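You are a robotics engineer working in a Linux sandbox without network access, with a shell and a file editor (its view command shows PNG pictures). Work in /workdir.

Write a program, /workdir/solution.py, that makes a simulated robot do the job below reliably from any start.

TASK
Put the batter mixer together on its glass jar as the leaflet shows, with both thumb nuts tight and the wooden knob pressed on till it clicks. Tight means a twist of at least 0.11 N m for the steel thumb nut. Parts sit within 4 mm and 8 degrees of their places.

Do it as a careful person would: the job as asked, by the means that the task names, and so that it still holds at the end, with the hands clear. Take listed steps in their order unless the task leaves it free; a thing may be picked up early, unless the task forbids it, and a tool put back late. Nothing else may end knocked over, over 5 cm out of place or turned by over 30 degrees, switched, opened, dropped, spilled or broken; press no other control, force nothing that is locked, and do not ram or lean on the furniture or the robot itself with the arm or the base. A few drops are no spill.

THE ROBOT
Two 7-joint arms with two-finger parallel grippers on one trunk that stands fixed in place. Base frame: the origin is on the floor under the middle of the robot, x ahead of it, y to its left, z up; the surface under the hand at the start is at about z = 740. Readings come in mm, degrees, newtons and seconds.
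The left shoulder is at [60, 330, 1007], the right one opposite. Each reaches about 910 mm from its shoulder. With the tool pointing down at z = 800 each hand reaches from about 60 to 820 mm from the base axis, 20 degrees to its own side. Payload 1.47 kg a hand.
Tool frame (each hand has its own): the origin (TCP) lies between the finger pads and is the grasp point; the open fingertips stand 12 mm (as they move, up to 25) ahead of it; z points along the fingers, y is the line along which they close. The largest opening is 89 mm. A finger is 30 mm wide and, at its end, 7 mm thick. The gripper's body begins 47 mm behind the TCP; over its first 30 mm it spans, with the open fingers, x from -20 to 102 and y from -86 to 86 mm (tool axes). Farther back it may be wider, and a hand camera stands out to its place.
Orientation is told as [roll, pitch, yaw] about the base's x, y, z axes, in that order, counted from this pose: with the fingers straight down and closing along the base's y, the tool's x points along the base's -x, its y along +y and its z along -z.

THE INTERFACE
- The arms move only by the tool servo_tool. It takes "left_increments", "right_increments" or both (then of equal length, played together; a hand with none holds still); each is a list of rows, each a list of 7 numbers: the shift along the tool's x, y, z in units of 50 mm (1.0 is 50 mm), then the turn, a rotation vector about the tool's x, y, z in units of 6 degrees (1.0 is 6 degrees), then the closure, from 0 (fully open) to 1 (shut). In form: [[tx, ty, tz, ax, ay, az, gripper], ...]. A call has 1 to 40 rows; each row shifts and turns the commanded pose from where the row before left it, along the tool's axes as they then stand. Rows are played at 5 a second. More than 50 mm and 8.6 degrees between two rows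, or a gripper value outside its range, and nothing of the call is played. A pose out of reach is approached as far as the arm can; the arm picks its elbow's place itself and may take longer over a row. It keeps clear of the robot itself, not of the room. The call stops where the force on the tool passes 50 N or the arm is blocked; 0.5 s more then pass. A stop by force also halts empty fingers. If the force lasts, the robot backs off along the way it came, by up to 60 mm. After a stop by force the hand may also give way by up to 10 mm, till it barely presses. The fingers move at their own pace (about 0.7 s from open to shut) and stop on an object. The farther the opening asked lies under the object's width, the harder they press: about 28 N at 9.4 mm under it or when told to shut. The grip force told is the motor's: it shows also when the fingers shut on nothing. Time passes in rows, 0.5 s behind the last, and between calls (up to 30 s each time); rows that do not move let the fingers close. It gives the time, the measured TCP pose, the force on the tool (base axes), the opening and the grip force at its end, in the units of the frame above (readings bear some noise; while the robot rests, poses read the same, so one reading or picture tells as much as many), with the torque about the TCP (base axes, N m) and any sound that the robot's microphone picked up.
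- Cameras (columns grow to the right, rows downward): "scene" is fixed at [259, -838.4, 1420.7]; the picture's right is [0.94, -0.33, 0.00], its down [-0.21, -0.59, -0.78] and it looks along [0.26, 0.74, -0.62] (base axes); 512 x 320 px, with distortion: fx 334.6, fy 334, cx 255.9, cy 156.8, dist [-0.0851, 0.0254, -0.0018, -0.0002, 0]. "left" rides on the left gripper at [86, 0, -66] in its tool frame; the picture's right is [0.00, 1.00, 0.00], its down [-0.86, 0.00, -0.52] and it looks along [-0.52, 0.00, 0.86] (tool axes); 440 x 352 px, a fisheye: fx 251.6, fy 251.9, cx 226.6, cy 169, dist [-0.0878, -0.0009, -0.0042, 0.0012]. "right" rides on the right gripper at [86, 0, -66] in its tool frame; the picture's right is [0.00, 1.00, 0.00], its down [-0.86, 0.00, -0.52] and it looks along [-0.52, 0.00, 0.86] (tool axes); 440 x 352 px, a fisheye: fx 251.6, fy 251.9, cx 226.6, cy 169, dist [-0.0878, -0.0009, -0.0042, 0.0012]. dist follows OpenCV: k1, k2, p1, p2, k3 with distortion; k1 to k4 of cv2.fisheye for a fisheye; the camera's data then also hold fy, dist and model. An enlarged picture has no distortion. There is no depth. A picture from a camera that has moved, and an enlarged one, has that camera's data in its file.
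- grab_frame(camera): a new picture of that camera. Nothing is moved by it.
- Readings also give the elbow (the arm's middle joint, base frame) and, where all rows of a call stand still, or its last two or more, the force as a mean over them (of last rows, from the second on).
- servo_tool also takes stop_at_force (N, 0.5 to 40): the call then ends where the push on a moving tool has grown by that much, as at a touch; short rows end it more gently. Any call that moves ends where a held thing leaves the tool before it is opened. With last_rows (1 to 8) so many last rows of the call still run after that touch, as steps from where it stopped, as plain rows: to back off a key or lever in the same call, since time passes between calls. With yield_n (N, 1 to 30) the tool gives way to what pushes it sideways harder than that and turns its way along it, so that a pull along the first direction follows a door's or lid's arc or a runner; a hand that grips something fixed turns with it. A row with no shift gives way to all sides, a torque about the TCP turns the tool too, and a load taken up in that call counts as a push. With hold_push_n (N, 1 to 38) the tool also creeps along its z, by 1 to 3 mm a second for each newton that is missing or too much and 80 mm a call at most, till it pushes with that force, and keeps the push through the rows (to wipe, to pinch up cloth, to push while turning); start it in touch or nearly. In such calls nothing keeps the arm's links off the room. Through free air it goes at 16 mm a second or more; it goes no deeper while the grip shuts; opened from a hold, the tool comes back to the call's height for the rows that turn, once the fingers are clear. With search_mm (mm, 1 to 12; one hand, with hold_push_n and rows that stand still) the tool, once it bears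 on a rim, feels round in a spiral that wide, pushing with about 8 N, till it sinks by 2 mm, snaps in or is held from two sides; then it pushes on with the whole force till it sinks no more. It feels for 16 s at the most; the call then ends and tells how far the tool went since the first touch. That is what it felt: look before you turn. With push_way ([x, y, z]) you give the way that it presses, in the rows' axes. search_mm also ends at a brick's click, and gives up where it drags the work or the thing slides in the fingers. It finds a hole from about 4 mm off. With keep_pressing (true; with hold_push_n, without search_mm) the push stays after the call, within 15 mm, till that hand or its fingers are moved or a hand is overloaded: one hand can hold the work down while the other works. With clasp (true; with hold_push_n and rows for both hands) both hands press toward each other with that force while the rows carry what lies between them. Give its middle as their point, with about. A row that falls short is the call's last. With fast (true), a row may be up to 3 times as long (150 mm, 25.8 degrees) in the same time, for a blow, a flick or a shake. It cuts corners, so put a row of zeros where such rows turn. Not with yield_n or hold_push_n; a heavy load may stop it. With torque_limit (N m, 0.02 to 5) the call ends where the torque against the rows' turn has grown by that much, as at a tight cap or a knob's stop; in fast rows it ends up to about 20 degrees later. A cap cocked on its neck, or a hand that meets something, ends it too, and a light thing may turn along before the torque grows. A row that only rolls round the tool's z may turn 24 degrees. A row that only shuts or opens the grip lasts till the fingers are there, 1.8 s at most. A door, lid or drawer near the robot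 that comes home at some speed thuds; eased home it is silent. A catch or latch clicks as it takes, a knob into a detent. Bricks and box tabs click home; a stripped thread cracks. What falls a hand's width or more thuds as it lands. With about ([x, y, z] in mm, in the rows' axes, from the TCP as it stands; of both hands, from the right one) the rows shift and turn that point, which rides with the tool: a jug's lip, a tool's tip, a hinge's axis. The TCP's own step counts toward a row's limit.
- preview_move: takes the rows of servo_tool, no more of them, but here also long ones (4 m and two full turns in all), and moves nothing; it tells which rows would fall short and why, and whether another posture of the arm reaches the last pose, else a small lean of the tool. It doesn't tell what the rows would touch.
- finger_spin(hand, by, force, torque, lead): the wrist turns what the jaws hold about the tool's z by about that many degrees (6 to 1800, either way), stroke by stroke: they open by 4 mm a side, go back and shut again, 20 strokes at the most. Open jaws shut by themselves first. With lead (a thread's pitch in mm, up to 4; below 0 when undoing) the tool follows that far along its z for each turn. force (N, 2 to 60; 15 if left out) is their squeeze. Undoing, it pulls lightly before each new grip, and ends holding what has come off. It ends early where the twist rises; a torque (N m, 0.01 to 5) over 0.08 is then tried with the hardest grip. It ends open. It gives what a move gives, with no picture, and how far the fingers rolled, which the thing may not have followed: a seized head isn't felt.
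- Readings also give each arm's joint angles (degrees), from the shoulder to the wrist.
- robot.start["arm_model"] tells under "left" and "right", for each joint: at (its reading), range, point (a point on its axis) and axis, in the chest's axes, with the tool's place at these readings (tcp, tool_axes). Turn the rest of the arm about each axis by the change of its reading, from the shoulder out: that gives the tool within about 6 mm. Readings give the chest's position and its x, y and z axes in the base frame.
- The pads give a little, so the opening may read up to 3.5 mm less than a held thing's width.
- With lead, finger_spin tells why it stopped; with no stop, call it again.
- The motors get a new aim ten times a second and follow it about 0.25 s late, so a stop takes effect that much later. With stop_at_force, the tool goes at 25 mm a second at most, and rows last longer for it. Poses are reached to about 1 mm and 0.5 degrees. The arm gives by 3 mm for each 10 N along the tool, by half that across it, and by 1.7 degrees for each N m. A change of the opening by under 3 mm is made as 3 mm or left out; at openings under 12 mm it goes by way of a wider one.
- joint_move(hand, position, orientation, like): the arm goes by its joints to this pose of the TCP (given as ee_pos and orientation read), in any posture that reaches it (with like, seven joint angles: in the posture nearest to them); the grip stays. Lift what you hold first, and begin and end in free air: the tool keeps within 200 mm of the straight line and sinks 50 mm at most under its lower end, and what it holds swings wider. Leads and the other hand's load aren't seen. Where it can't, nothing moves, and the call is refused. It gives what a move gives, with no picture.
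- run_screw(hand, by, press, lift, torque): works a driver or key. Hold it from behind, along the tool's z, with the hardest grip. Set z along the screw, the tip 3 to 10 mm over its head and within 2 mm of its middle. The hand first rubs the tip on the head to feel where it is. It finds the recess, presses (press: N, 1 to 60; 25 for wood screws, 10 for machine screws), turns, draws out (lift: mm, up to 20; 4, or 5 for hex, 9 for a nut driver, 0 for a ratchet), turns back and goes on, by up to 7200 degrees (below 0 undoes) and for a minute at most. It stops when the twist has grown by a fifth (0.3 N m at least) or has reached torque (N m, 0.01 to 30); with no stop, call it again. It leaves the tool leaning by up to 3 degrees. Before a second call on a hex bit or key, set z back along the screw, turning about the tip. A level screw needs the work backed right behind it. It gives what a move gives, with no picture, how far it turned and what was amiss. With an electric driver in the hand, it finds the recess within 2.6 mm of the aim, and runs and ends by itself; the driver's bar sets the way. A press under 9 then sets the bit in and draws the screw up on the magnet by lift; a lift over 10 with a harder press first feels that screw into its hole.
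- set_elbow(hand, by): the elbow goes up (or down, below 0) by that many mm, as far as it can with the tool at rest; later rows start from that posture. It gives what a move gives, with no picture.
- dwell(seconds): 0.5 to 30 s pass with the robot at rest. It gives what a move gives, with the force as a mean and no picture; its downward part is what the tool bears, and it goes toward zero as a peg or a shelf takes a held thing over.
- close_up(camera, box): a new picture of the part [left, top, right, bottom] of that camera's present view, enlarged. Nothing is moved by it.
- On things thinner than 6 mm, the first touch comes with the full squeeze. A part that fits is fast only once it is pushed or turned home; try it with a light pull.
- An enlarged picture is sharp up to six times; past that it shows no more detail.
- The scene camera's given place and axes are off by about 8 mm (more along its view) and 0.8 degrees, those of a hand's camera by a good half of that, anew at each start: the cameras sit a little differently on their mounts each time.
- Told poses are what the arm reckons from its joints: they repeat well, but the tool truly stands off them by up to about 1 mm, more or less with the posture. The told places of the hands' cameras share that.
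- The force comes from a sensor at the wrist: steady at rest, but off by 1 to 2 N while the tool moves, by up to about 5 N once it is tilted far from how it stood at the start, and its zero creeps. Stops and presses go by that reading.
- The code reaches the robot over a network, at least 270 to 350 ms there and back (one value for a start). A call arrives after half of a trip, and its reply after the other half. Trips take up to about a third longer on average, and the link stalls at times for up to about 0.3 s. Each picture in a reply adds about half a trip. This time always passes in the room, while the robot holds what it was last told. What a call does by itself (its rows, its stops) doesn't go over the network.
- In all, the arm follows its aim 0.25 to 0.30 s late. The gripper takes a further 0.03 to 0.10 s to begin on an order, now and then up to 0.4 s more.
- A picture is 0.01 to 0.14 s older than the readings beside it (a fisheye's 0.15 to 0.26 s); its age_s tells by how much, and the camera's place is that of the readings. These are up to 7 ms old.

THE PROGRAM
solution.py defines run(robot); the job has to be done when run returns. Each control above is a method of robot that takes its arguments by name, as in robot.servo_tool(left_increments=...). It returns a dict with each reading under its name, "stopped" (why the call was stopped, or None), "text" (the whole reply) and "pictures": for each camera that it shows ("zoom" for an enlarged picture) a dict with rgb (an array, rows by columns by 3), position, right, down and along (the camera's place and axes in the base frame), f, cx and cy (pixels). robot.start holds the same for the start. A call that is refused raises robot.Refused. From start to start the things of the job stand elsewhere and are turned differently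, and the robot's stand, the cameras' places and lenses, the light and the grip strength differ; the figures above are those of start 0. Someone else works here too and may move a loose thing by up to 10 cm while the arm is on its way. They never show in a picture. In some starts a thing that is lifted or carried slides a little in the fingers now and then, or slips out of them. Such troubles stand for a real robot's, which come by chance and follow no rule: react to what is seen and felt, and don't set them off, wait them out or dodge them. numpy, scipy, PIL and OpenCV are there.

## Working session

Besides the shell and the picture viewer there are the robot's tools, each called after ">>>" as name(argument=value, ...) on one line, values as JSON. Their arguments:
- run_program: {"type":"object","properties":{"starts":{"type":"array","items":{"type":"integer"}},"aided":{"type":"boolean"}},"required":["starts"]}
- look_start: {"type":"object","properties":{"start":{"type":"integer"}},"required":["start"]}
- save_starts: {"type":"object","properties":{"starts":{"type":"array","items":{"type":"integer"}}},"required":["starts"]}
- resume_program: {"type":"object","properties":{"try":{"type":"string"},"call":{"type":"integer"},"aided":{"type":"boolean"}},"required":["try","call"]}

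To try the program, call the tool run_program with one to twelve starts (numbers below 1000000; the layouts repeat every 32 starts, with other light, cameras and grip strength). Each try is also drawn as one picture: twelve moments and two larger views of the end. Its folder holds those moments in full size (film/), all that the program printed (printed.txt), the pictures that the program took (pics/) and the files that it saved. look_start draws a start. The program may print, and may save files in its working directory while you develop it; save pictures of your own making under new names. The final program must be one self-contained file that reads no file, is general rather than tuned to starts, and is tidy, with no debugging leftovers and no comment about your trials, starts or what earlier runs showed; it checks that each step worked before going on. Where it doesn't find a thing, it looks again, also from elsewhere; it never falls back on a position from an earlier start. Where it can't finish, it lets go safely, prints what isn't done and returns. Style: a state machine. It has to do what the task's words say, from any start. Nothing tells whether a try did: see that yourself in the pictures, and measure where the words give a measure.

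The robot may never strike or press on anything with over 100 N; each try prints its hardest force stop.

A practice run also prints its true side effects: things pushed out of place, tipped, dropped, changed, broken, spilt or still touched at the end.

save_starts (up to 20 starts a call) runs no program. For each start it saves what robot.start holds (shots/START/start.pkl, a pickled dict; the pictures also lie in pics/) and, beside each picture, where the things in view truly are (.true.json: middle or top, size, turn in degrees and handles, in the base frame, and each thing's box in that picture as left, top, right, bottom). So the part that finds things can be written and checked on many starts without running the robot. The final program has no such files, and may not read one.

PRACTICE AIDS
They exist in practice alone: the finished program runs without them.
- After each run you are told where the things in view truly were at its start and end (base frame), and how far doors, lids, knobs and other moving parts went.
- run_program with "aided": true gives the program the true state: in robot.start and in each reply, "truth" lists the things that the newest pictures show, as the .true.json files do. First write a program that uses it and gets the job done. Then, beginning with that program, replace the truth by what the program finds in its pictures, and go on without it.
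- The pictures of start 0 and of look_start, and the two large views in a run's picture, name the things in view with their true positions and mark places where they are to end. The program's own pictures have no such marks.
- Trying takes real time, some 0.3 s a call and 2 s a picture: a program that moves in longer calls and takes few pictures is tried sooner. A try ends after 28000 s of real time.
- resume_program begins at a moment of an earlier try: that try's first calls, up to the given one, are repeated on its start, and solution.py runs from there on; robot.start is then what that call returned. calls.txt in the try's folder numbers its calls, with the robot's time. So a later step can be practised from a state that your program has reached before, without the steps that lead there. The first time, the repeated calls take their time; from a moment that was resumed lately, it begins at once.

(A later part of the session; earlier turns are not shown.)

```bash
cd /workdir && ls -la . src dev runs && wc -l src/*.py
```

```text
.:
total 60
drwxr-xr-x  8 agent agent  4096 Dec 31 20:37 .
drwxr-xr-x 22 root  root   4096 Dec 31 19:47 ..
drwxr-xr-x  2 agent agent  4096 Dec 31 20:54 dev
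drwxr-xr-x  2 agent agent  4096 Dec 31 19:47 pics
drwxr-xr-x 13 agent agent  4096 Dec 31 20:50 runs
drwxr-xr-x 34 agent agent  4096 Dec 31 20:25 shots
-rw-r--r--  1 agent agent 24334 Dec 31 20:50 solution.py
drwxr-xr-x  2 agent agent  4096 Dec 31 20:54 src
drwxr-xr-x  3 agent agent  4096 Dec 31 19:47 start0

dev:
total 2172
drwxr-xr-x 2 agent agent    4096 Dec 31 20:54 .
drwxr-xr-x 8 agent agent    4096 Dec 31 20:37 ..
-rw-r--r-- 1 agent agent     457 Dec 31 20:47 D0.pkl
-rw-r--r-- 1 agent agent    2272 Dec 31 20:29 base.py
-rw-r--r-- 1 agent agent    5484 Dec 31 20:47 cad.py
-rw-r--r-- 1 agent agent     620 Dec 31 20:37 load.py
-rw-r--r-- 1 agent agent 2153283 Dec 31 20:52 m.png
-rw-r--r-- 1 agent agent     682 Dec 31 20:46 t_cad.py
-rw-r--r-- 1 agent agent    1201 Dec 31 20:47 t_cad2.py
-rw-r--r-- 1 agent agent    1660 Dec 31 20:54 t_det.py
-rw-r--r-- 1 agent agent     828 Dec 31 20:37 t_kin.py
-rw-r--r-- 1 agent agent     589 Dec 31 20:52 t_mos.py
-rw-r--r-- 1 agent agent     340 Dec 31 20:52 t_odd.py
-rw-r--r-- 1 agent agent    1009 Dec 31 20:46 t_rect.py
-rw-r--r-- 1 agent agent    1071 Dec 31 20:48 t_teeth.py
-rw-r--r-- 1 agent agent    1950 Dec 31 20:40 x_cal.py
-rw-r--r-- 1 agent agent    2113 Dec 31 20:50 x_survey.py

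runs:
total 52
drwxr-xr-x 13 agent agent 4096 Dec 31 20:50 .
drwxr-xr-x  8 agent agent 4096 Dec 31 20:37 ..
drwxr-xr-x  4 agent agent 4096 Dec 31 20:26 003_start0
drwxr-xr-x  4 agent agent 4096 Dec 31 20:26 004_start0
drwxr-xr-x  4 agent agent 4096 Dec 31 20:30 005_start0
drwxr-xr-x  4 agent agent 4096 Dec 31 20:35 006_start0
drwxr-xr-x  4 agent agent 4096 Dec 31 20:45 007_start0
drwxr-xr-x  4 agent agent 4096 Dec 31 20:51 008_start45
drwxr-xr-x  4 agent agent 4096 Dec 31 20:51 008_start46
drwxr-xr-x  4 agent agent 4096 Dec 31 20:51 008_start47
drwxr-xr-x  4 agent agent 4096 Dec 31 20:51 008_start48
drwxr-xr-x  4 agent agent 4096 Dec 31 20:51 008_start52
drwxr-xr-x  4 agent agent 4096 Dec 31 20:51 008_start55

src:
total 64
drwxr-xr-x 2 agent agent  4096 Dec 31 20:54 .
drwxr-xr-x 8 agent agent  4096 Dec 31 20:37 ..
-rw-r--r-- 1 agent agent   110 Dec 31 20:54 00_head.py
-rw-r--r-- 1 agent agent  1637 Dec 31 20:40 10_geometry.py
-rw-r--r-- 1 agent agent  4967 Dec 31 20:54 20_shape.py
-rw-r--r-- 1 agent agent  5686 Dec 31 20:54 25_parts.py
-rw-r--r-- 1 agent agent 13019 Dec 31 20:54 30_vision.py
-rw-r--r-- 1 agent agent  6853 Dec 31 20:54 35_survey.py
-rw-r--r-- 1 agent agent  3286 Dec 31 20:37 40_kin.py
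-rw-r--r-- 1 agent agent  3246 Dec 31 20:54 45_arm.py
    6 src/00_head.py
   69 src/10_geometry.py
  104 src/20_shape.py
  123 src/25_parts.py
  258 src/30_vision.py
  133 src/35_survey.py
   63 src/40_kin.py
   77 src/45_arm.py
  833 total
```

```bash
cd /workdir && cat src/00_head.py src/10_geometry.py src/20_shape.py src/25_parts.py
```

```text
import functools
import itertools

import cv2
import numpy as np
from scipy.spatial.transform import Rotation
# ---------------------------------------------------------------- geometry

X, Y, Z = np.eye(3)


def unit(v):
    v = np.asarray(v, float)
    return v / (np.linalg.norm(v, axis=-1, keepdims=True) + 1e-12)


def norm(v):
    return float(np.linalg.norm(v))


def turn(axis, degrees):
    """Rotation matrix about an axis."""
    return cv2.Rodrigues(unit(axis) * np.radians(degrees))[0]


def rotvec(R):
    """Rotation vector of a matrix, in degrees."""
    return Rotation.from_matrix(R).as_rotvec(degrees=True)


def pose(p=(0, 0, 0), R=np.eye(3)):
    T = np.eye(4)
    T[:3, :3], T[:3, 3] = R, p
    return T


def inv(T):
    return pose(-T[:3, :3].T @ T[:3, 3], T[:3, :3].T)


def apply(T, points):
    return np.asarray(points, float) @ T[:3, :3].T + T[:3, 3]


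def shifted(T, by):
    return pose(T[:3, 3] + by, T[:3, :3])


def frame(z, x=X):
    """Rotation with this z axis and its x axis as near to x as can be."""
    z = unit(z)
    y = np.cross(z, x)
    y = unit(y if norm(y) > 1e-6 else np.cross(z, np.roll(x, 1)))
    return np.column_stack([np.cross(y, z), y, z])


def heading(degrees):
    return np.array([np.cos(np.radians(degrees)), np.sin(np.radians(degrees)), 0.0])


def bearing(v):
    return float(np.degrees(np.arctan2(v[1], v[0])))


def angle(a, b):
    return float(np.degrees(np.arccos(np.clip(unit(a) @ unit(b), -1, 1))))


def wrap(degrees, period=360.0):
    return (degrees + period / 2) % period - period / 2


def downward(side, lean=0.0):
    """Tool pointing down, its camera towards the bearing `side` and its fingers leaning that way."""
    return frame(-Z, heading(side)) @ turn(Y, lean)
# ---------------------------------------------------------------- shapes

def ring(radius, z, at=(0, 0), n=40, phase=0.0):
    a = np.radians(phase) + np.arange(n) * 2 * np.pi / n
    return np.column_stack([at[0] + radius * np.cos(a), at[1] + radius * np.sin(a), np.full(n, float(z))])


def square(side, z, at=(0, 0)):
    return ring(side / 2 ** 0.5, z, at, 4, 45)


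def slot(x0, x1, radius, z):
    """Outline of a bar along x with round ends."""
    a = np.radians(np.linspace(-90, 90, 13))
    end = np.column_stack([radius * np.cos(a), radius * np.sin(a), np.zeros(13)])
    return np.vstack([end + [x1, 0, z], -end + [x0, 0, z]])


def teeth(count, root, tip, root_width, tip_width, z, phase=0.0):
    foot = (root ** 2 - root_width ** 2 / 4) ** 0.5
    tooth = np.array([[foot, -root_width / 2, z], [tip, -tip_width / 2, z],
                      [tip, tip_width / 2, z], [foot, root_width / 2, z]])
    return np.vstack([tooth @ turn(Z, phase + 360 * i / count).T for i in range(count)])


class Shape:
    """A rigid thing as triangles, which hide, and points on the edges that a camera may see.

    Each edge point has the edge's direction and the normals of the two faces that meet there.
    A sharp edge shows whenever one of them faces the camera, any other only as an outline.
    """

    def __init__(self, step):
        self.step = step
        self.triangles = np.zeros((0, 3, 3))
        self.edges = np.zeros((0, 4, 3))
        self.sharp = np.zeros(0, bool)

    def middle(self):
        return self.edges[:, 0].mean(0)

    def _edges(self, starts, ends, normals, others, sharp):
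        for a, b, n, m, s in zip(starts, ends, normals, others, np.broadcast_to(sharp, len(starts))):
            count = max(1, round(norm(b - a) / self.step))
            rows = [[a + (b - a) * (i + 0.5) / count, unit(b - a), n, m] for i in range(count)]
            self.edges = np.concatenate([self.edges, rows])
            self.sharp = np.r_[self.sharp, [s] * count]

    def solid(self, rings, smooth=False, caps=(True, True)):
        """Add the body spanned by these rings; a cap that is False is buried in another body."""
        rings = np.array(rings)
        ahead = np.roll(rings, -1, axis=1)
        axis = unit(np.cross(rings[0], ahead[0]).sum(0))
        sides = unit(np.cross(ahead[:-1] - rings[:-1], rings[1:] - rings[:-1]))
        faces = [np.broadcast_to(-axis, rings[0].shape), *sides, np.broadcast_to(axis, rings[0].shape)]
        for i in range(len(rings)):
            if (i > 0 or caps[0]) and (i < len(rings) - 1 or caps[1]):
                self._edges(rings[i], ahead[i], faces[i], faces[i + 1], (faces[i] * faces[i + 1]).sum(1) < 0.93)
        for i, side in enumerate(sides):
            self._edges(rings[i], rings[i + 1], side, np.roll(side, 1, axis=0), not smooth)
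            self._faces(rings[i], ahead[i], ahead[i + 1])
            self._faces(rings[i], ahead[i + 1], rings[i + 1])
        self._faces(ahead[0], rings[0], rings[0].mean(0))
        self._faces(rings[-1], ahead[-1], rings[-1].mean(0))
        return self

    def _faces(self, *corners):
        self.triangles = np.concatenate([self.triangles, np.stack(np.broadcast_arrays(*corners), axis=1)])

    def round(self, profile, at=(0, 0), n=24, caps=(True, True)):
        """Add a turned body from (radius, z) pairs."""
        return self.solid([ring(r, z, at, n) for r, z in profile], True, caps)

    def wire(self, path, radius):
        for a, b in zip(path[:-1], path[1:]):
            T = pose(a, frame(b - a))
            self.solid([apply(T, ring(radius, z, n=8)) for z in (0, norm(b - a))], True, (False, False))
        return self

    def hole(self, outline, normal=Z):
        """Add the mouth of a hole in a flat face."""
        normals = np.broadcast_to(normal, outline.shape)
        self._edges(outline, np.roll(outline, -1, axis=0), normals, normals, True)
        return self

    def outline(self, eye):
        """Indices of the edge points that face an eye, given in the shape's frame."""
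        look = unit(eye - self.edges[:, 0])
        a, b = (look * self.edges[:, 2]).sum(1), (look * self.edges[:, 3]).sum(1)
        shown = np.where(self.sharp, np.maximum(a, b) > 0.02, a * b < 0)
        return np.flatnonzero(shown & (np.abs((look * self.edges[:, 1]).sum(1)) < 0.95))

    def hides(self, eye, points):
        """Which points, given in the shape's frame, lie behind it as seen from the eye."""
        a, b, c = (self.triangles - eye).transpose(1, 0, 2)
        normal = np.cross(b - a, c - a)
        depth = (normal * a).sum(1)
        front = depth < 0
        a, b, c, normal, depth = a[front], b[front], c[front], normal[front], depth[front]
        rays = points - eye
        inside = (rays @ np.cross(a, b).T <= 0) & (rays @ np.cross(b, c).T <= 0) & (rays @ np.cross(c, a).T <= 0)
        short = rays - 0.6 * unit(rays)
        return (inside & (short @ normal.T < depth)).any(1)
# ---------------------------------------------------------------- the kit (mm)
# Each part has its origin in the middle of its underside and z along the way it goes on.
# The jar and the plate share their x and y: the bridge runs along x, the beaters stand at -y.

SHAFTS = ((-26, -16), (26, -16))
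POSTS = ((-50, 9), (50, 9))
AXLE = (0, 9)
JAR_HEIGHT, SOCKET_TOP, SOCKET_FLOOR = 110, 24, 6
PLATE_TOP, SPACER_TOP, AXLE_TOP, STUD_TOP = 6, 19, 28, 40
BRIDGE_THICK, NUT_THICK, GEAR_THICK = 8, 14, 12
HUB_TOP, RED_TOP = 38, 54
CRANK_ARM, CRANK_THICK, CRANK_PIN_TOP = 23, 14, 30
BEATER_LENGTH = 126
BRASS_TEETH, BRASS_PHASE, RED_TEETH, RED_PHASE = 14, 7.7, 28, 3.8
BOARD_THICK, BOARD_MIDDLE, BOARD_HALF = 12, (0, -20), (430, 170)


def jar_shape():
    shape = Shape(2.5)
    for at in SHAFTS:
        shape.round([(8, 6), (8, SOCKET_TOP)], at, caps=(False, True)).hole(ring(5.2, SOCKET_TOP, at, 20))
    for radius, z in ((60.9, JAR_HEIGHT), (55.8, JAR_HEIGHT), (61.7, 7.5)):
        shape.hole(ring(radius, z, n=64))
    return shape


def beater_shape():
    shape = Shape(2).round([(1, 0), (2.4, 2), (2.4, 18)], n=12, caps=(True, False))
    shape.round([(3.9, 18), (3.9, 107.5)], n=12)
    shape.solid([square(6.1, 107.5), square(6.1, 122), square(2.2, BEATER_LENGTH)], caps=(False, True))
    loop = np.array([[3.5, 0, 21.5], [16, 0, 24.3], [20, 0, 30.5], [20, 0, 59.6], [3.5, 0, 80.6]])
    for quarter in range(4):
        shape.wire(loop @ turn(Z, 90 * quarter).T, 1.2)
    return shape


def plate_shape():
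    shape = Shape(2.5).solid([ring(63, 0), ring(63, PLATE_TOP)], True)
    for at in SHAFTS:
        shape.hole(ring(4.8, PLATE_TOP, at, 20))
    for at in POSTS:
        shape.round([(7, PLATE_TOP), (7, SPACER_TOP)], at, 20, (False, True))
        shape.round([(3, SPACER_TOP), (3, STUD_TOP - 1.5), (2, STUD_TOP)], at, 12, (False, True))
    return shape.round([(5, PLATE_TOP), (5, AXLE_TOP - 1.5), (3.5, AXLE_TOP)], AXLE, 16, (False, True))


def brass_shape():
    shape = Shape(1.2).solid([teeth(BRASS_TEETH, 10.5, 12.7, 2.7, 1.2, z, BRASS_PHASE) for z in (0, GEAR_THICK)], True)
    return shape.hole(square(6.8, GEAR_THICK)).hole(square(6.8, 0), -Z)


def red_shape():
    shape = Shape(1.8).solid([teeth(RED_TEETH, 22.6, 24.7, 3.1, 1.3, z, RED_PHASE) for z in (0, GEAR_THICK)], True)
    shape.round([(9, GEAR_THICK), (9, HUB_TOP - 1.2), (8, HUB_TOP)], n=32, caps=(False, True))
    return shape.solid([square(10, HUB_TOP), square(10, RED_TOP - 3), square(7, RED_TOP)], caps=(False, True))


def bridge_shape():
    shape = Shape(2).solid([slot(-48.8, 48.8, 14, z) for z in (0, BRIDGE_THICK)], True)
    for x, _ in POSTS:
        shape.hole(ring(3.55, BRIDGE_THICK, (x, 0), 16))
    return shape.hole(ring(9.6, BRIDGE_THICK, n=32))


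def nut_shape():
    shape = Shape(1.2).solid([ring(13.5, z, n=12) for z in (4, NUT_THICK)]).round([(7, 0), (7, 4)], caps=(True, False))
    return shape.hole(ring(3.83, NUT_THICK, n=12)).hole(ring(3.83, 0, n=12), -Z)


def crank_shape():
    shape = Shape(1.5).solid([slot(-23.9, 23.9, 11, z) for z in (0, CRANK_THICK)], True)
    shape.hole(square(10.25, CRANK_THICK, (-CRANK_ARM, 0)))
    return shape.round([(3, CRANK_THICK), (3, CRANK_PIN_TOP - 1.2), (2, CRANK_PIN_TOP)], (CRANK_ARM, 0), 16, (False, True))


def knob_shape():
    return Shape(1.5).round([(9, 0), (9, 17), (12.5, 21), (12.5, 31), (8, 36)], n=32)


def drum(radius):
    """A gear's wheel without its teeth."""
    return Shape(1.5).round([(radius, 0), (radius, GEAR_THICK)], n=32)


def attitudes(tilts, bearings, spins=(0,)):
    """Rotations that tip z by each tilt towards each of so many bearings, after each spin about z."""
    return [turn(Z, 360 * i / bearings) @ turn(Y, tilt) @ turn(Z, spin)
            for tilt in tilts for i in range(bearings if tilt % 180 else 1) for spin in spins]


class Kind:
    """What is known of one kind of part.

    core: height of its middle on its own axis. lies: the ways in which it is looked for.
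    rough: a plainer shape for the first fit. spins: turns about its axis that are tried after that.
    """

    def __init__(self, name, shape, colour, core, lies, rough=None, spins=(0,)):
        self.name, self.shape, self.colour, self.lies, self.spins = name, shape, colour, lies, spins
        self.rough = rough or shape
        self.core = np.array([0.0, 0.0, core])
        self.cloud = shape.edges[:, 0]
        self.radius = float(np.linalg.norm(self.cloud - self.core, axis=1).max())


def make_kit():
    level = attitudes([0], 1, range(0, 360, 6))
    any_side = attitudes([0, 180], 1) + attitudes([20, 160], 8) + attitudes([40, 60, 80, 100, 120, 140], 18)
    one_side = attitudes([0], 1) + attitudes([20], 8) + attitudes([40, 60, 85], 18)
    kinds = [
        Kind("jar", jar_shape(), None, 12, level),
        Kind("beater", beater_shape(), "grey", 63, attitudes([92, 106], 72, (0, 45)), spins=range(0, 90, 15)),
        Kind("plate", plate_shape(), "grey", 6, level),
        Kind("brass gear", brass_shape(), "yellow", 6, one_side, drum(12), np.arange(0, 180, 180 / 28)),
        Kind("red gear", red_shape(), "red", 9, one_side, drum(23.7).round([(9, GEAR_THICK), (9, HUB_TOP)]),
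             np.arange(0, 90, 90 / 28)),
        Kind("bridge", bridge_shape(), "green", 4, level[:30]),
        Kind("thumb nut", nut_shape(), "grey", 8, any_side, spins=range(0, 30, 6)),
        Kind("crank", crank_shape(), "green", 9,
             [turn(Z, yaw) @ turn(Y, tilt) for yaw in range(0, 360, 10) for tilt in (0, 22, -22)]),
        Kind("knob", knob_shape(), "wood", 20, attitudes([0, 180], 1) + attitudes([25], 8) + attitudes([50, 80, 110], 24)),
    ]
    return {kind.name: kind for kind in kinds}
```

```bash
cd /workdir && cat src/30_vision.py src/35_survey.py
```

```text
# ---------------------------------------------------------------- vision

def camera_pose(picture):
    R = np.column_stack([picture["right"], picture["down"], picture["along"]])
    return pose(picture["position"], frame(R[:, 2], R[:, 0]))


def lens_project(lens, q):
    """Pixels of points, given in the camera's frame, through a picture's lens."""
    x, y = q[..., 0] / q[..., 2], q[..., 1] / q[..., 2]
    if lens.get("model") == "fisheye":
        r = np.hypot(x, y) + 1e-9
        t = np.arctan(r)
        scale = t * (1 + sum(k * t ** (2 * i + 2) for i, k in enumerate(lens["dist"]))) / r
        x, y = x * scale, y * scale
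    return np.stack([lens["cx"] + lens["f"] * x, lens["cy"] + lens.get("fy", lens["f"]) * y], axis=-1)


def sample(image, pixels):
    pixels = np.asarray(pixels, np.float32)
    return cv2.remap(image, pixels[..., 0], pixels[..., 1], cv2.INTER_LINEAR, borderMode=cv2.BORDER_REPLICATE)


def tones(rgb):
    """Brightness, red against green and yellow against blue, on a scale that shadows only shift."""
    log = np.log(cv2.GaussianBlur(rgb.astype(np.float32), (0, 0), 0.9) + 20)
    return log @ np.float32([[0.33, 0.9, 0.5], [0.33, -0.9, 0.5], [0.33, 0, -1]])


def slopes(tone):
    dx, dy = cv2.Sobel(tone, cv2.CV_32F, 1, 0, scale=0.125), cv2.Sobel(tone, cv2.CV_32F, 0, 1, scale=0.125)
    return dx, dy, float(np.median(np.sqrt((dx ** 2 + dy ** 2).sum(2))))


def edge_maps(tone, spread):
    """For each of eight directions, from 0 to 1, whether an edge lies across it within `spread` pixels."""
    dx, dy, grain = slopes(tone)
    total = (dx ** 2 + dy ** 2).sum(2) + 1e-12
    disc = cv2.getStructuringElement(cv2.MORPH_ELLIPSE, (2 * spread + 1,) * 2)
    maps = []
    for a in np.arange(8, dtype=np.float32) * np.float32(np.pi / 8):
        across = ((dx * np.cos(a) + dy * np.sin(a)) ** 2).sum(2)
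        strength = across / (across + min(0.008 + 2.5 * grain, 0.035) ** 2) * (across / total) ** 3
        maps.append(cv2.GaussianBlur(cv2.dilate(strength, disc), (0, 0), 0.4 + 0.5 * spread))
    return np.array(maps)


def stencil(pixels, normals, count):
    """(direction, row, column) of some edge points, picked so that no one direction outweighs the rest."""
    ways = np.round(np.arctan2(normals[:, 1], normals[:, 0]) / (np.pi / 8)).astype(int) % 8
    share = np.cumsum(np.bincount(ways, minlength=8)[ways] ** -0.5)
    picked = np.searchsorted(share, (np.arange(count) + 0.5) / count * share[-1])
    return np.column_stack([ways[picked], np.round(pixels[picked, ::-1]).astype(int)])


def slide(maps, points, height, width):
    """Mean of the maps under a stencil, for each shift of it over a window."""
    total = np.zeros((height, width), np.uint16)
    for layer, row, column in points:
        total += maps[layer, row:row + height, column:column + width]
    return total / np.float32(255 * len(points))


class View:
    """An enlarged picture with the place of its camera, and the things that are in the way."""

    def __init__(self, picture, name, correction, screens=()):
        self.name, self.rgb = name, picture["rgb"]
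        self.lens = {key: picture[key] for key in ("f", "cx", "cy")}
        self.told, self.screens = camera_pose(picture), list(screens)
        self.camera = self.told @ correction
        self.tone = tones(self.rgb)
        self.dx, self.dy, self.grain = slopes(self.tone)

    @property
    def eye(self):
        return self.camera[:3, 3]

    def project(self, points):
        return lens_project(self.lens, apply(inv(self.camera), points))

    def ray(self, pixel):
        pixel = np.asarray(pixel, float)
        flat = (pixel - [self.lens["cx"], self.lens["cy"]]) / self.lens["f"]
        return unit(np.concatenate([flat, np.ones(flat.shape[:-1] + (1,))], axis=-1) @ self.camera[:3, :3].T)

    def on_level(self, pixel, z):
        ray = self.ray(pixel)
        return self.eye + ray * (z - self.eye[2]) / ray[..., 2:]

    def scale(self, point):
        """Pixels per millimetre at a point."""
        return self.lens["f"] / apply(inv(self.camera), point)[2]

    def inside(self, pixels, margin=3):
        return ((pixels > margin) & (pixels < np.array(self.rgb.shape[1::-1]) - 1 - margin)).all(-1)

    def visible(self, shape, T):
        """Edge points of a shape at T that this view shows: places, pixels and normals in the picture."""
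        eye = apply(inv(T), self.eye)
        edges = shape.edges[shape.outline(eye)]
        edges = edges[~shape.hides(eye, edges[:, 0])]
        points = apply(T, edges[:, 0])
        keep = self.inside(self.project(points))
        for screen, at in self.screens:
            keep &= ~screen.hides(apply(inv(at), self.eye), apply(inv(at), points))
        points, along = points[keep], edges[keep, 1] @ T[:3, :3].T
        pixels = self.project(points)
        tangents = unit(self.project(points + 0.1 * along) - pixels)
        return points, pixels, tangents[:, ::-1] * [1, -1]

    def edge_profile(self, pixels, normals, reach):
        """Strength of the picture's edges across each normal, at whole pixels from -reach to reach."""
        steps = np.arange(-reach, reach + 1)[None, :, None]
        at = pixels[:, None] + steps * normals[:, None]
        side = normals[:, None, ::-1] * [1.2, -1.2]
        dx = (sample(self.dx, at - side) + sample(self.dx, at + side)) / 2
        dy = (sample(self.dy, at - side) + sample(self.dy, at + side)) / 2
        nx, ny = normals[:, 0, None, None], normals[:, 1, None, None]
        across, along = ((dx * nx + dy * ny) ** 2).sum(2), ((dy * nx - dx * ny) ** 2).sum(2)
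        return np.sqrt(across) * (across / (across + along + 1e-12)) ** 2

    def match(self, pixels, normals, reach):
        """Offset along each normal to the likeliest edge within reach, and the trust in it."""
        steps = int(np.ceil(reach)) + 2
        profile = self.edge_profile(pixels, normals, steps)
        left, middle, right = profile[:, :-2], profile[:, 1:-1], profile[:, 2:]
        offsets = np.arange(1 - steps, steps) + 0.5 * (right - left) / np.maximum(2 * middle - left - right, 1e-9)
        trust = middle ** 2 / (middle ** 2 + (0.008 + 2.5 * self.grain) ** 2) * (middle > left) * (middle >= right)
        best = (trust * np.sqrt(middle) * np.exp(-(np.minimum(np.abs(offsets), 99) / reach) ** 2)).argmax(1)
        rows = np.arange(len(best))
        return np.clip(offsets[rows, best], -steps, steps), trust[rows, best]


def twist(step, about):
    """Small motion from (shift, turn in radians) about a point."""
    R = cv2.Rodrigues(np.array(step[3:], float))[0]
    return pose(about + step[:3] - R @ about, R)


def edge_terms(view, shape, T, reach):
    """Misfit in mm of the visible edge points, their weights, the points and the misfit's direction."""
    points, pixels, normals = view.visible(shape, T)
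    if len(points) < 4:
        return np.zeros(0), np.zeros(0), np.zeros((0, 3)), np.zeros((0, 3))
    scale = view.scale(T[:3, 3])
    reach = max(reach * scale, 1.6)
    offsets, trust = view.match(pixels, normals, reach)
    local = apply(inv(view.camera), points)
    slope = np.column_stack([normals, -(normals * local[:, :2]).sum(1) / local[:, 2]])
    slope = slope * (view.lens["f"] / local[:, 2:] / scale) @ view.camera[:3, :3].T
    return offsets / scale, trust / (1 + (offsets / (0.5 * reach)) ** 2) ** 2, points, slope


def agreement(views, shape, T):
    """Share of the visible edge points that lie on an edge of the pictures."""
    hits = []
    for view in views:
        _, pixels, normals = view.visible(shape, T)
        if len(pixels):
            offsets, trust = view.match(pixels, normals, 2.5)
            hits.append(trust * np.exp(-(offsets / max(1.2, 0.25 * view.scale(T[:3, 3]))) ** 2))
    hits = np.concatenate(hits or [[]])
    return float(hits.sum() / (len(hits) + 10))


def refine(views, shape, T, reaches=(2, 1.4, 1, 0.7, 0.5, 0.4), hold=None):
    """Pose at which a shape lies on the edges of the views.

    hold is (pose, six spreads in mm and degrees along and about that pose's axes): what is known beforehand.
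    """
    for reach in reaches:
        middle = apply(T, shape.middle)
        H, g = np.diag([0.3] * 3 + [60.0] * 3) / reach ** 2, np.zeros(6)
        for view in views:
            misfit, weight, points, slope = edge_terms(view, shape, T, reach)
            J = np.hstack([slope, np.cross(points - middle, slope)])
            weight = weight * 0.3 / max(0.15, reach / 2) ** 2
            H, g = H + J.T @ (J * weight[:, None]), g + J.T @ (weight * misfit)
        if hold is not None:
            known, spread = hold
            axes = np.kron(np.eye(2), known[:3, :3])
            firm = axes @ np.diag(np.r_[spread[:3], np.radians(spread[3:])] ** -2.0) @ axes.T
            off = np.r_[apply(known, shape.middle) - middle, np.radians(rotvec(known[:3, :3] @ T[:3, :3].T))]
            H, g = H + firm, g + firm @ off
        T = twist(np.linalg.solve(H, g), middle) @ T
    return T


def sweep(views, shape, core, rotations, centre, span, keep):
    """The best few of the poses with these rotations whose core lies within span (x, y, z) of centre."""
    pitch = max(0.7, float(np.prod(span) / 700) ** (1 / 3))
    grid = np.array(list(itertools.product(*[np.arange(-(s // pitch), s // pitch + 1) * pitch for s in span])))
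    sheets = []
    for view in views:
        zoom = min(1.0, 1.5 / pitch / view.scale(centre))
        tone = cv2.resize(view.tone, None, fx=zoom, fy=zoom, interpolation=cv2.INTER_AREA)
        moves = np.round((view.project(centre + grid) - view.project(centre)) * zoom).astype(int)
        pad = int(np.abs(moves).max()) + 1
        maps = np.pad(edge_maps(tone, 1), ((0, 0), (pad, pad + 1), (pad, pad + 1)), constant_values=0.1)
        sheets.append((view, zoom, pad, (maps * 255).astype(np.uint8), moves + pad))
    found = []
    for R in rotations:
        T, score = pose(centre - R @ core, R), np.zeros(len(grid))
        for view, zoom, pad, maps, moves in sheets:
            _, pixels, normals = view.visible(shape, T)
            if len(pixels) > 10:
                fit = slide(maps, stencil((pixels + 0.5) * zoom - 0.5, normals, 80), 2 * pad + 1, 2 * pad + 1)
                score += fit[moves[:, 1], moves[:, 0]]
        found.append((score.max(), shifted(T, grid[score.argmax()])))
    return [T for _, T in sorted(found, key=lambda f: -f[0])[:keep]]


def best_fit(views, shape, starts, **options):
    """(agreement, pose) of the best of the fits from several starts."""
    fits = [refine(views, shape, T, **options) for T in starts]
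    return max(((agreement(views, shape, T), T) for T in fits), key=lambda fit: fit[0])


def best_spin(views, kind, T, hold=None):
    """Fit of the full shape, from a pose that is right but for the turn about the part's axis."""
    turned = sorted((T @ pose(R=turn(Z, spin)) for spin in kind.spins), key=lambda S: -agreement(views, kind.shape, S))
    fits = []
    for S in turned[:4]:
        known = hold and (hold[0] @ inv(T) @ S, hold[1])
        fits.append(best_fit(views, kind.shape, [S], reaches=(0.8, 0.6, 0.5, 0.4, 0.3), hold=known))
    return max(fits, key=lambda fit: fit[0])


def recognise(views, kind, centre, span=(14, 14, 16), rotations=None):
    """(agreement, pose) of a part that lies anyhow near a place."""
    starts = sweep(views, kind.rough, kind.core, kind.lies if rotations is None else rotations, centre, span, 8)
    fits = [best_fit(views, kind.rough, [T], reaches=(3, 2, 2, 1.5, 1, 1, 0.7)) for T in starts]
    fits.sort(key=lambda fit: -fit[0])
    return max((best_spin(views, kind, T) for _, T in fits[:2]), key=lambda fit: fit[0])


def calibrate(views, shape, T):
    """The camera's true place on its mount, as a correction, from many views of one thing at rest."""
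    correction = inv(views[0].told) @ views[0].camera
    size = 12 + 3 * len(views)
    firm = np.r_[[1e-3] * 3, [1] * 3, [4.0 ** -2] * 3, [0.008 ** -2] * 3, [0.25 ** -2] * (size - 12)]
    strays = np.zeros((len(views), 3))
    for reach in (6, 5, 4, 3, 2, 1.5, 1, 0.7, 0.5, 0.5):
        H = np.diag(firm)
        g = -firm * np.r_[np.zeros(6), correction[:3, 3], np.radians(rotvec(correction[:3, :3])), strays.ravel()]
        for i, view in enumerate(views):
            view.camera = shifted(view.told @ correction, strays[i])
            misfit, weight, points, slope = edge_terms(view, shape, T, reach)
            R, J = view.camera[:3, :3], np.zeros((len(misfit), size))
            J[:, :12] = np.hstack([slope, np.cross(points - T[:3, 3], slope), -slope @ R, -np.cross(points - view.eye, slope) @ R])
            J[:, 12 + 3 * i:15 + 3 * i] = -slope
            weight = weight * 0.3 / max(0.15, reach / 2) ** 2
            H, g = H + J.T @ (J * weight[:, None]), g + J.T @ (weight * misfit)
        step = np.linalg.solve(H, g)
        T, correction = twist(step[:6], T[:3, 3]) @ T, correction @ twist(step[6:12], np.zeros(3))
        strays += step[12:].reshape(-1, 3)
    return correction, T, float(np.abs(strays).max())
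# ---------------------------------------------------------------- the table from above

MAP_CORNER, MAP_SIZE, MAP_PAD = np.array([110.0, -660.0]), (800, 1320), 80
TILES = [(x, y) for i, y in enumerate((500, 250, 0, -250, -500)) for x in (265, 515, 765)[::1 - 2 * (i % 2)]]
TILE_HALF = 160


def ramp(value, low, high):
    return np.clip((value - low) / (high - low), 0, 1)


def colour_evidence(colour, tone, wood):
    """From 0 to 1, how well each pixel has that colour, judged against the wood's."""
    red, yellow = tone[..., 1] - wood[1], tone[..., 2] - wood[2]
    not_green = ramp(red, -0.45, -0.3)
    if colour == "red":
        return ramp(red - 0.3 * np.maximum(yellow, 0), 0.12, 0.35)
    if colour == "green":
        return ramp(-red, 0.25, 0.45)
    if colour == "yellow":
        return ramp(yellow - 1.2 * red, 0.12, 0.4) * not_green
    if colour == "grey":
        return ramp(-yellow, 0.06, 0.22) * not_green * ramp(-red, -0.1, 0)
    return ramp(yellow, -0.15, -0.02) * ramp(-np.abs(red), -0.25, -0.15) * ramp(-yellow, -0.5, -0.3)


def map_cells(tile):
    """The tile's slice of the map, and the xy of its cells. The map has a cell a millimetre, rows along x."""
    low = np.maximum(np.array(tile) - TILE_HALF - MAP_CORNER, 0).astype(int)
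    high = np.minimum(np.array(tile) + TILE_HALF - MAP_CORNER, MAP_SIZE).astype(int)
    part = np.s_[low[0]:high[0], low[1]:high[1]]
    return part, np.moveaxis(np.mgrid[part], 0, -1) + MAP_CORNER


class Survey:
    """Pictures of the table, tile by tile, and where in them the parts seem to lie."""

    def __init__(self, table):
        self.table, self.level = table, table + 22
        self.views, self.stencils, self.edges = {}, {}, None

    def add(self, tile, view):
        self.views[tile], self.edges = view, None

    def flat(self, tile, z):
        part, xy = map_cells(tile)
        view = self.views[tile]
        pixels = view.project(np.dstack([xy, np.full(xy.shape[:2], z)]))
        return part, sample(view.tone, pixels), view.inside(pixels, 1)

    def wood(self, tile):
        """The wood's tone as this tile's camera sees it."""
        lens = self.views[tile].name
        return np.median([np.median(view.tone[::8, ::8], axis=(0, 1))
                          for view in self.views.values() if view.name == lens], axis=0)

    def colour_map(self, colour, z):
        total, count = np.zeros(MAP_SIZE, np.float32), np.full(MAP_SIZE, 1e-6, np.float32)
        for tile in self.views:
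            part, tone, seen = self.flat(tile, z)
            total[part] += colour_evidence(colour, tone, self.wood(tile)) * seen
            count[part] += seen
        return total / count

    def edge_map(self):
        if self.edges is None:
            self.edges = np.zeros((8, *MAP_SIZE), np.float32)
            for tile in self.views:
                part, tone, seen = self.flat(tile, self.level)
                self.edges[(slice(None), *part)] = np.maximum(self.edges[(slice(None), *part)], edge_maps(tone, 1) * seen)
        return self.edges

    def top_stencil(self, kind, R):
        """Edge points of a part as seen from above, then points inside (layer 8) and round it (layer 9)."""
        shape, T = kind.rough, pose(-R @ kind.core, R)
        eye = apply(inv(T), [0.01, 0.02, 400])
        edges = shape.edges[shape.outline(eye)]
        edges = edges[~shape.hides(eye, edges[:, 0])]
        points, along = apply(T, edges[:, 0]), edges[:, 1] @ R.T
        low = np.abs(points[:, 2]) < 24
        rows = stencil(points[low][:, [1, 0]] + MAP_PAD, along[low][:, :2] * [1, -1], 60)
        if kind.colour is None:
            return rows
        body = np.zeros((2 * MAP_PAD, 2 * MAP_PAD), np.uint8)
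        for corners in np.round(apply(T, shape.triangles)[..., [1, 0]] + MAP_PAD).astype(np.int32):
            cv2.fillConvexPoly(body, corners, 1)
        depth, away = cv2.distanceTransform(body, cv2.DIST_L2, 3), cv2.distanceTransform(1 - body, cv2.DIST_L2, 3)
        for layer, cells, count in ((8, depth > 2, 24), (9, (away > 7) & (away < 9), 8 * (kind.colour != "wood"))):
            cells = np.argwhere(cells)
            cells = cells[np.linspace(0, len(cells) - 1, count).astype(int)]
            rows = np.vstack([rows, np.column_stack([np.full(count, layer), cells])])
        return rows

    def spots(self, kind, allowed, count):
        """The likeliest places of a kind of part, as (score, xy, rotation), among the allowed cells."""
        if kind.name not in self.stencils:
            self.stencils[kind.name] = [self.top_stencil(kind, R) for R in kind.lies]
        colour = self.colour_map(kind.colour, self.level) if kind.colour else np.zeros(MAP_SIZE, np.float32)
        maps = np.concatenate([self.edge_map(), [colour, 1 - colour]])
        maps = np.pad((maps * 255).astype(np.uint8), ((0, 0), (MAP_PAD, MAP_PAD), (MAP_PAD, MAP_PAD)))
        left, top, width, height = cv2.boundingRect(allowed.astype(np.uint8))
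        best, which = np.zeros((height, width), np.float32), np.zeros((height, width), int)
        for i, points in enumerate(self.stencils[kind.name]):
            score = slide(maps[:, top:, left:], points, height, width)
            which[score > best] = i
            best = np.maximum(best, score)
        best *= allowed[top:top + height, left:left + width]
        if kind.colour:
            best *= 0.5 + 0.5 * ramp(cv2.dilate(cv2.blur(colour, (5, 5)), np.ones((15, 15)))[top:top + height, left:left + width], 0.1, 0.6)
        spots = []
        for _ in range(count):
            row, column = np.unravel_index(best.argmax(), best.shape)
            spots.append((float(best[row, column]), MAP_CORNER + [top + row, left + column], kind.lies[which[row, column]]))
            cv2.circle(best, (int(column), int(row)), int(max(18, 0.55 * kind.radius)), 0, -1)
        return spots

    def leaflet(self, jar):
        """Ends of the leaflet's lower edge, or None."""
        paper = cv2.morphologyEx((self.colour_map("grey", self.table) > 0.5).astype(np.uint8), cv2.MORPH_OPEN, np.ones((13, 13)))
        local = (map_xy() - jar[:2, 3]) @ jar[:2, :2]
        paper[(local[..., 1] < BOARD_MIDDLE[1] + BOARD_HALF[1] - 20) | (np.abs(local[..., 0]) > BOARD_HALF[0])] = 0
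        count, labels, stats, _ = cv2.connectedComponentsWithStats(paper)
        wide = [i for i in range(1, count) if stats[i, cv2.CC_STAT_WIDTH] > 200]
        if not wide:
            return None
        hull = cv2.convexHull(np.argwhere(np.isin(labels, wide)).astype(np.int32))
        hull = cv2.approxPolyDP(hull, 5, True)[:, 0] + MAP_CORNER
        sides = [(a, b) for a, b in zip(hull, np.roll(hull, -1, axis=0)) if abs(b[1] - a[1]) > 200]
        return min(sides, key=lambda side: side[0][0] + side[1][0]) if sides else None


def map_xy():
    return np.moveaxis(np.mgrid[:MAP_SIZE[0], :MAP_SIZE[1]], 0, -1) + MAP_CORNER
```

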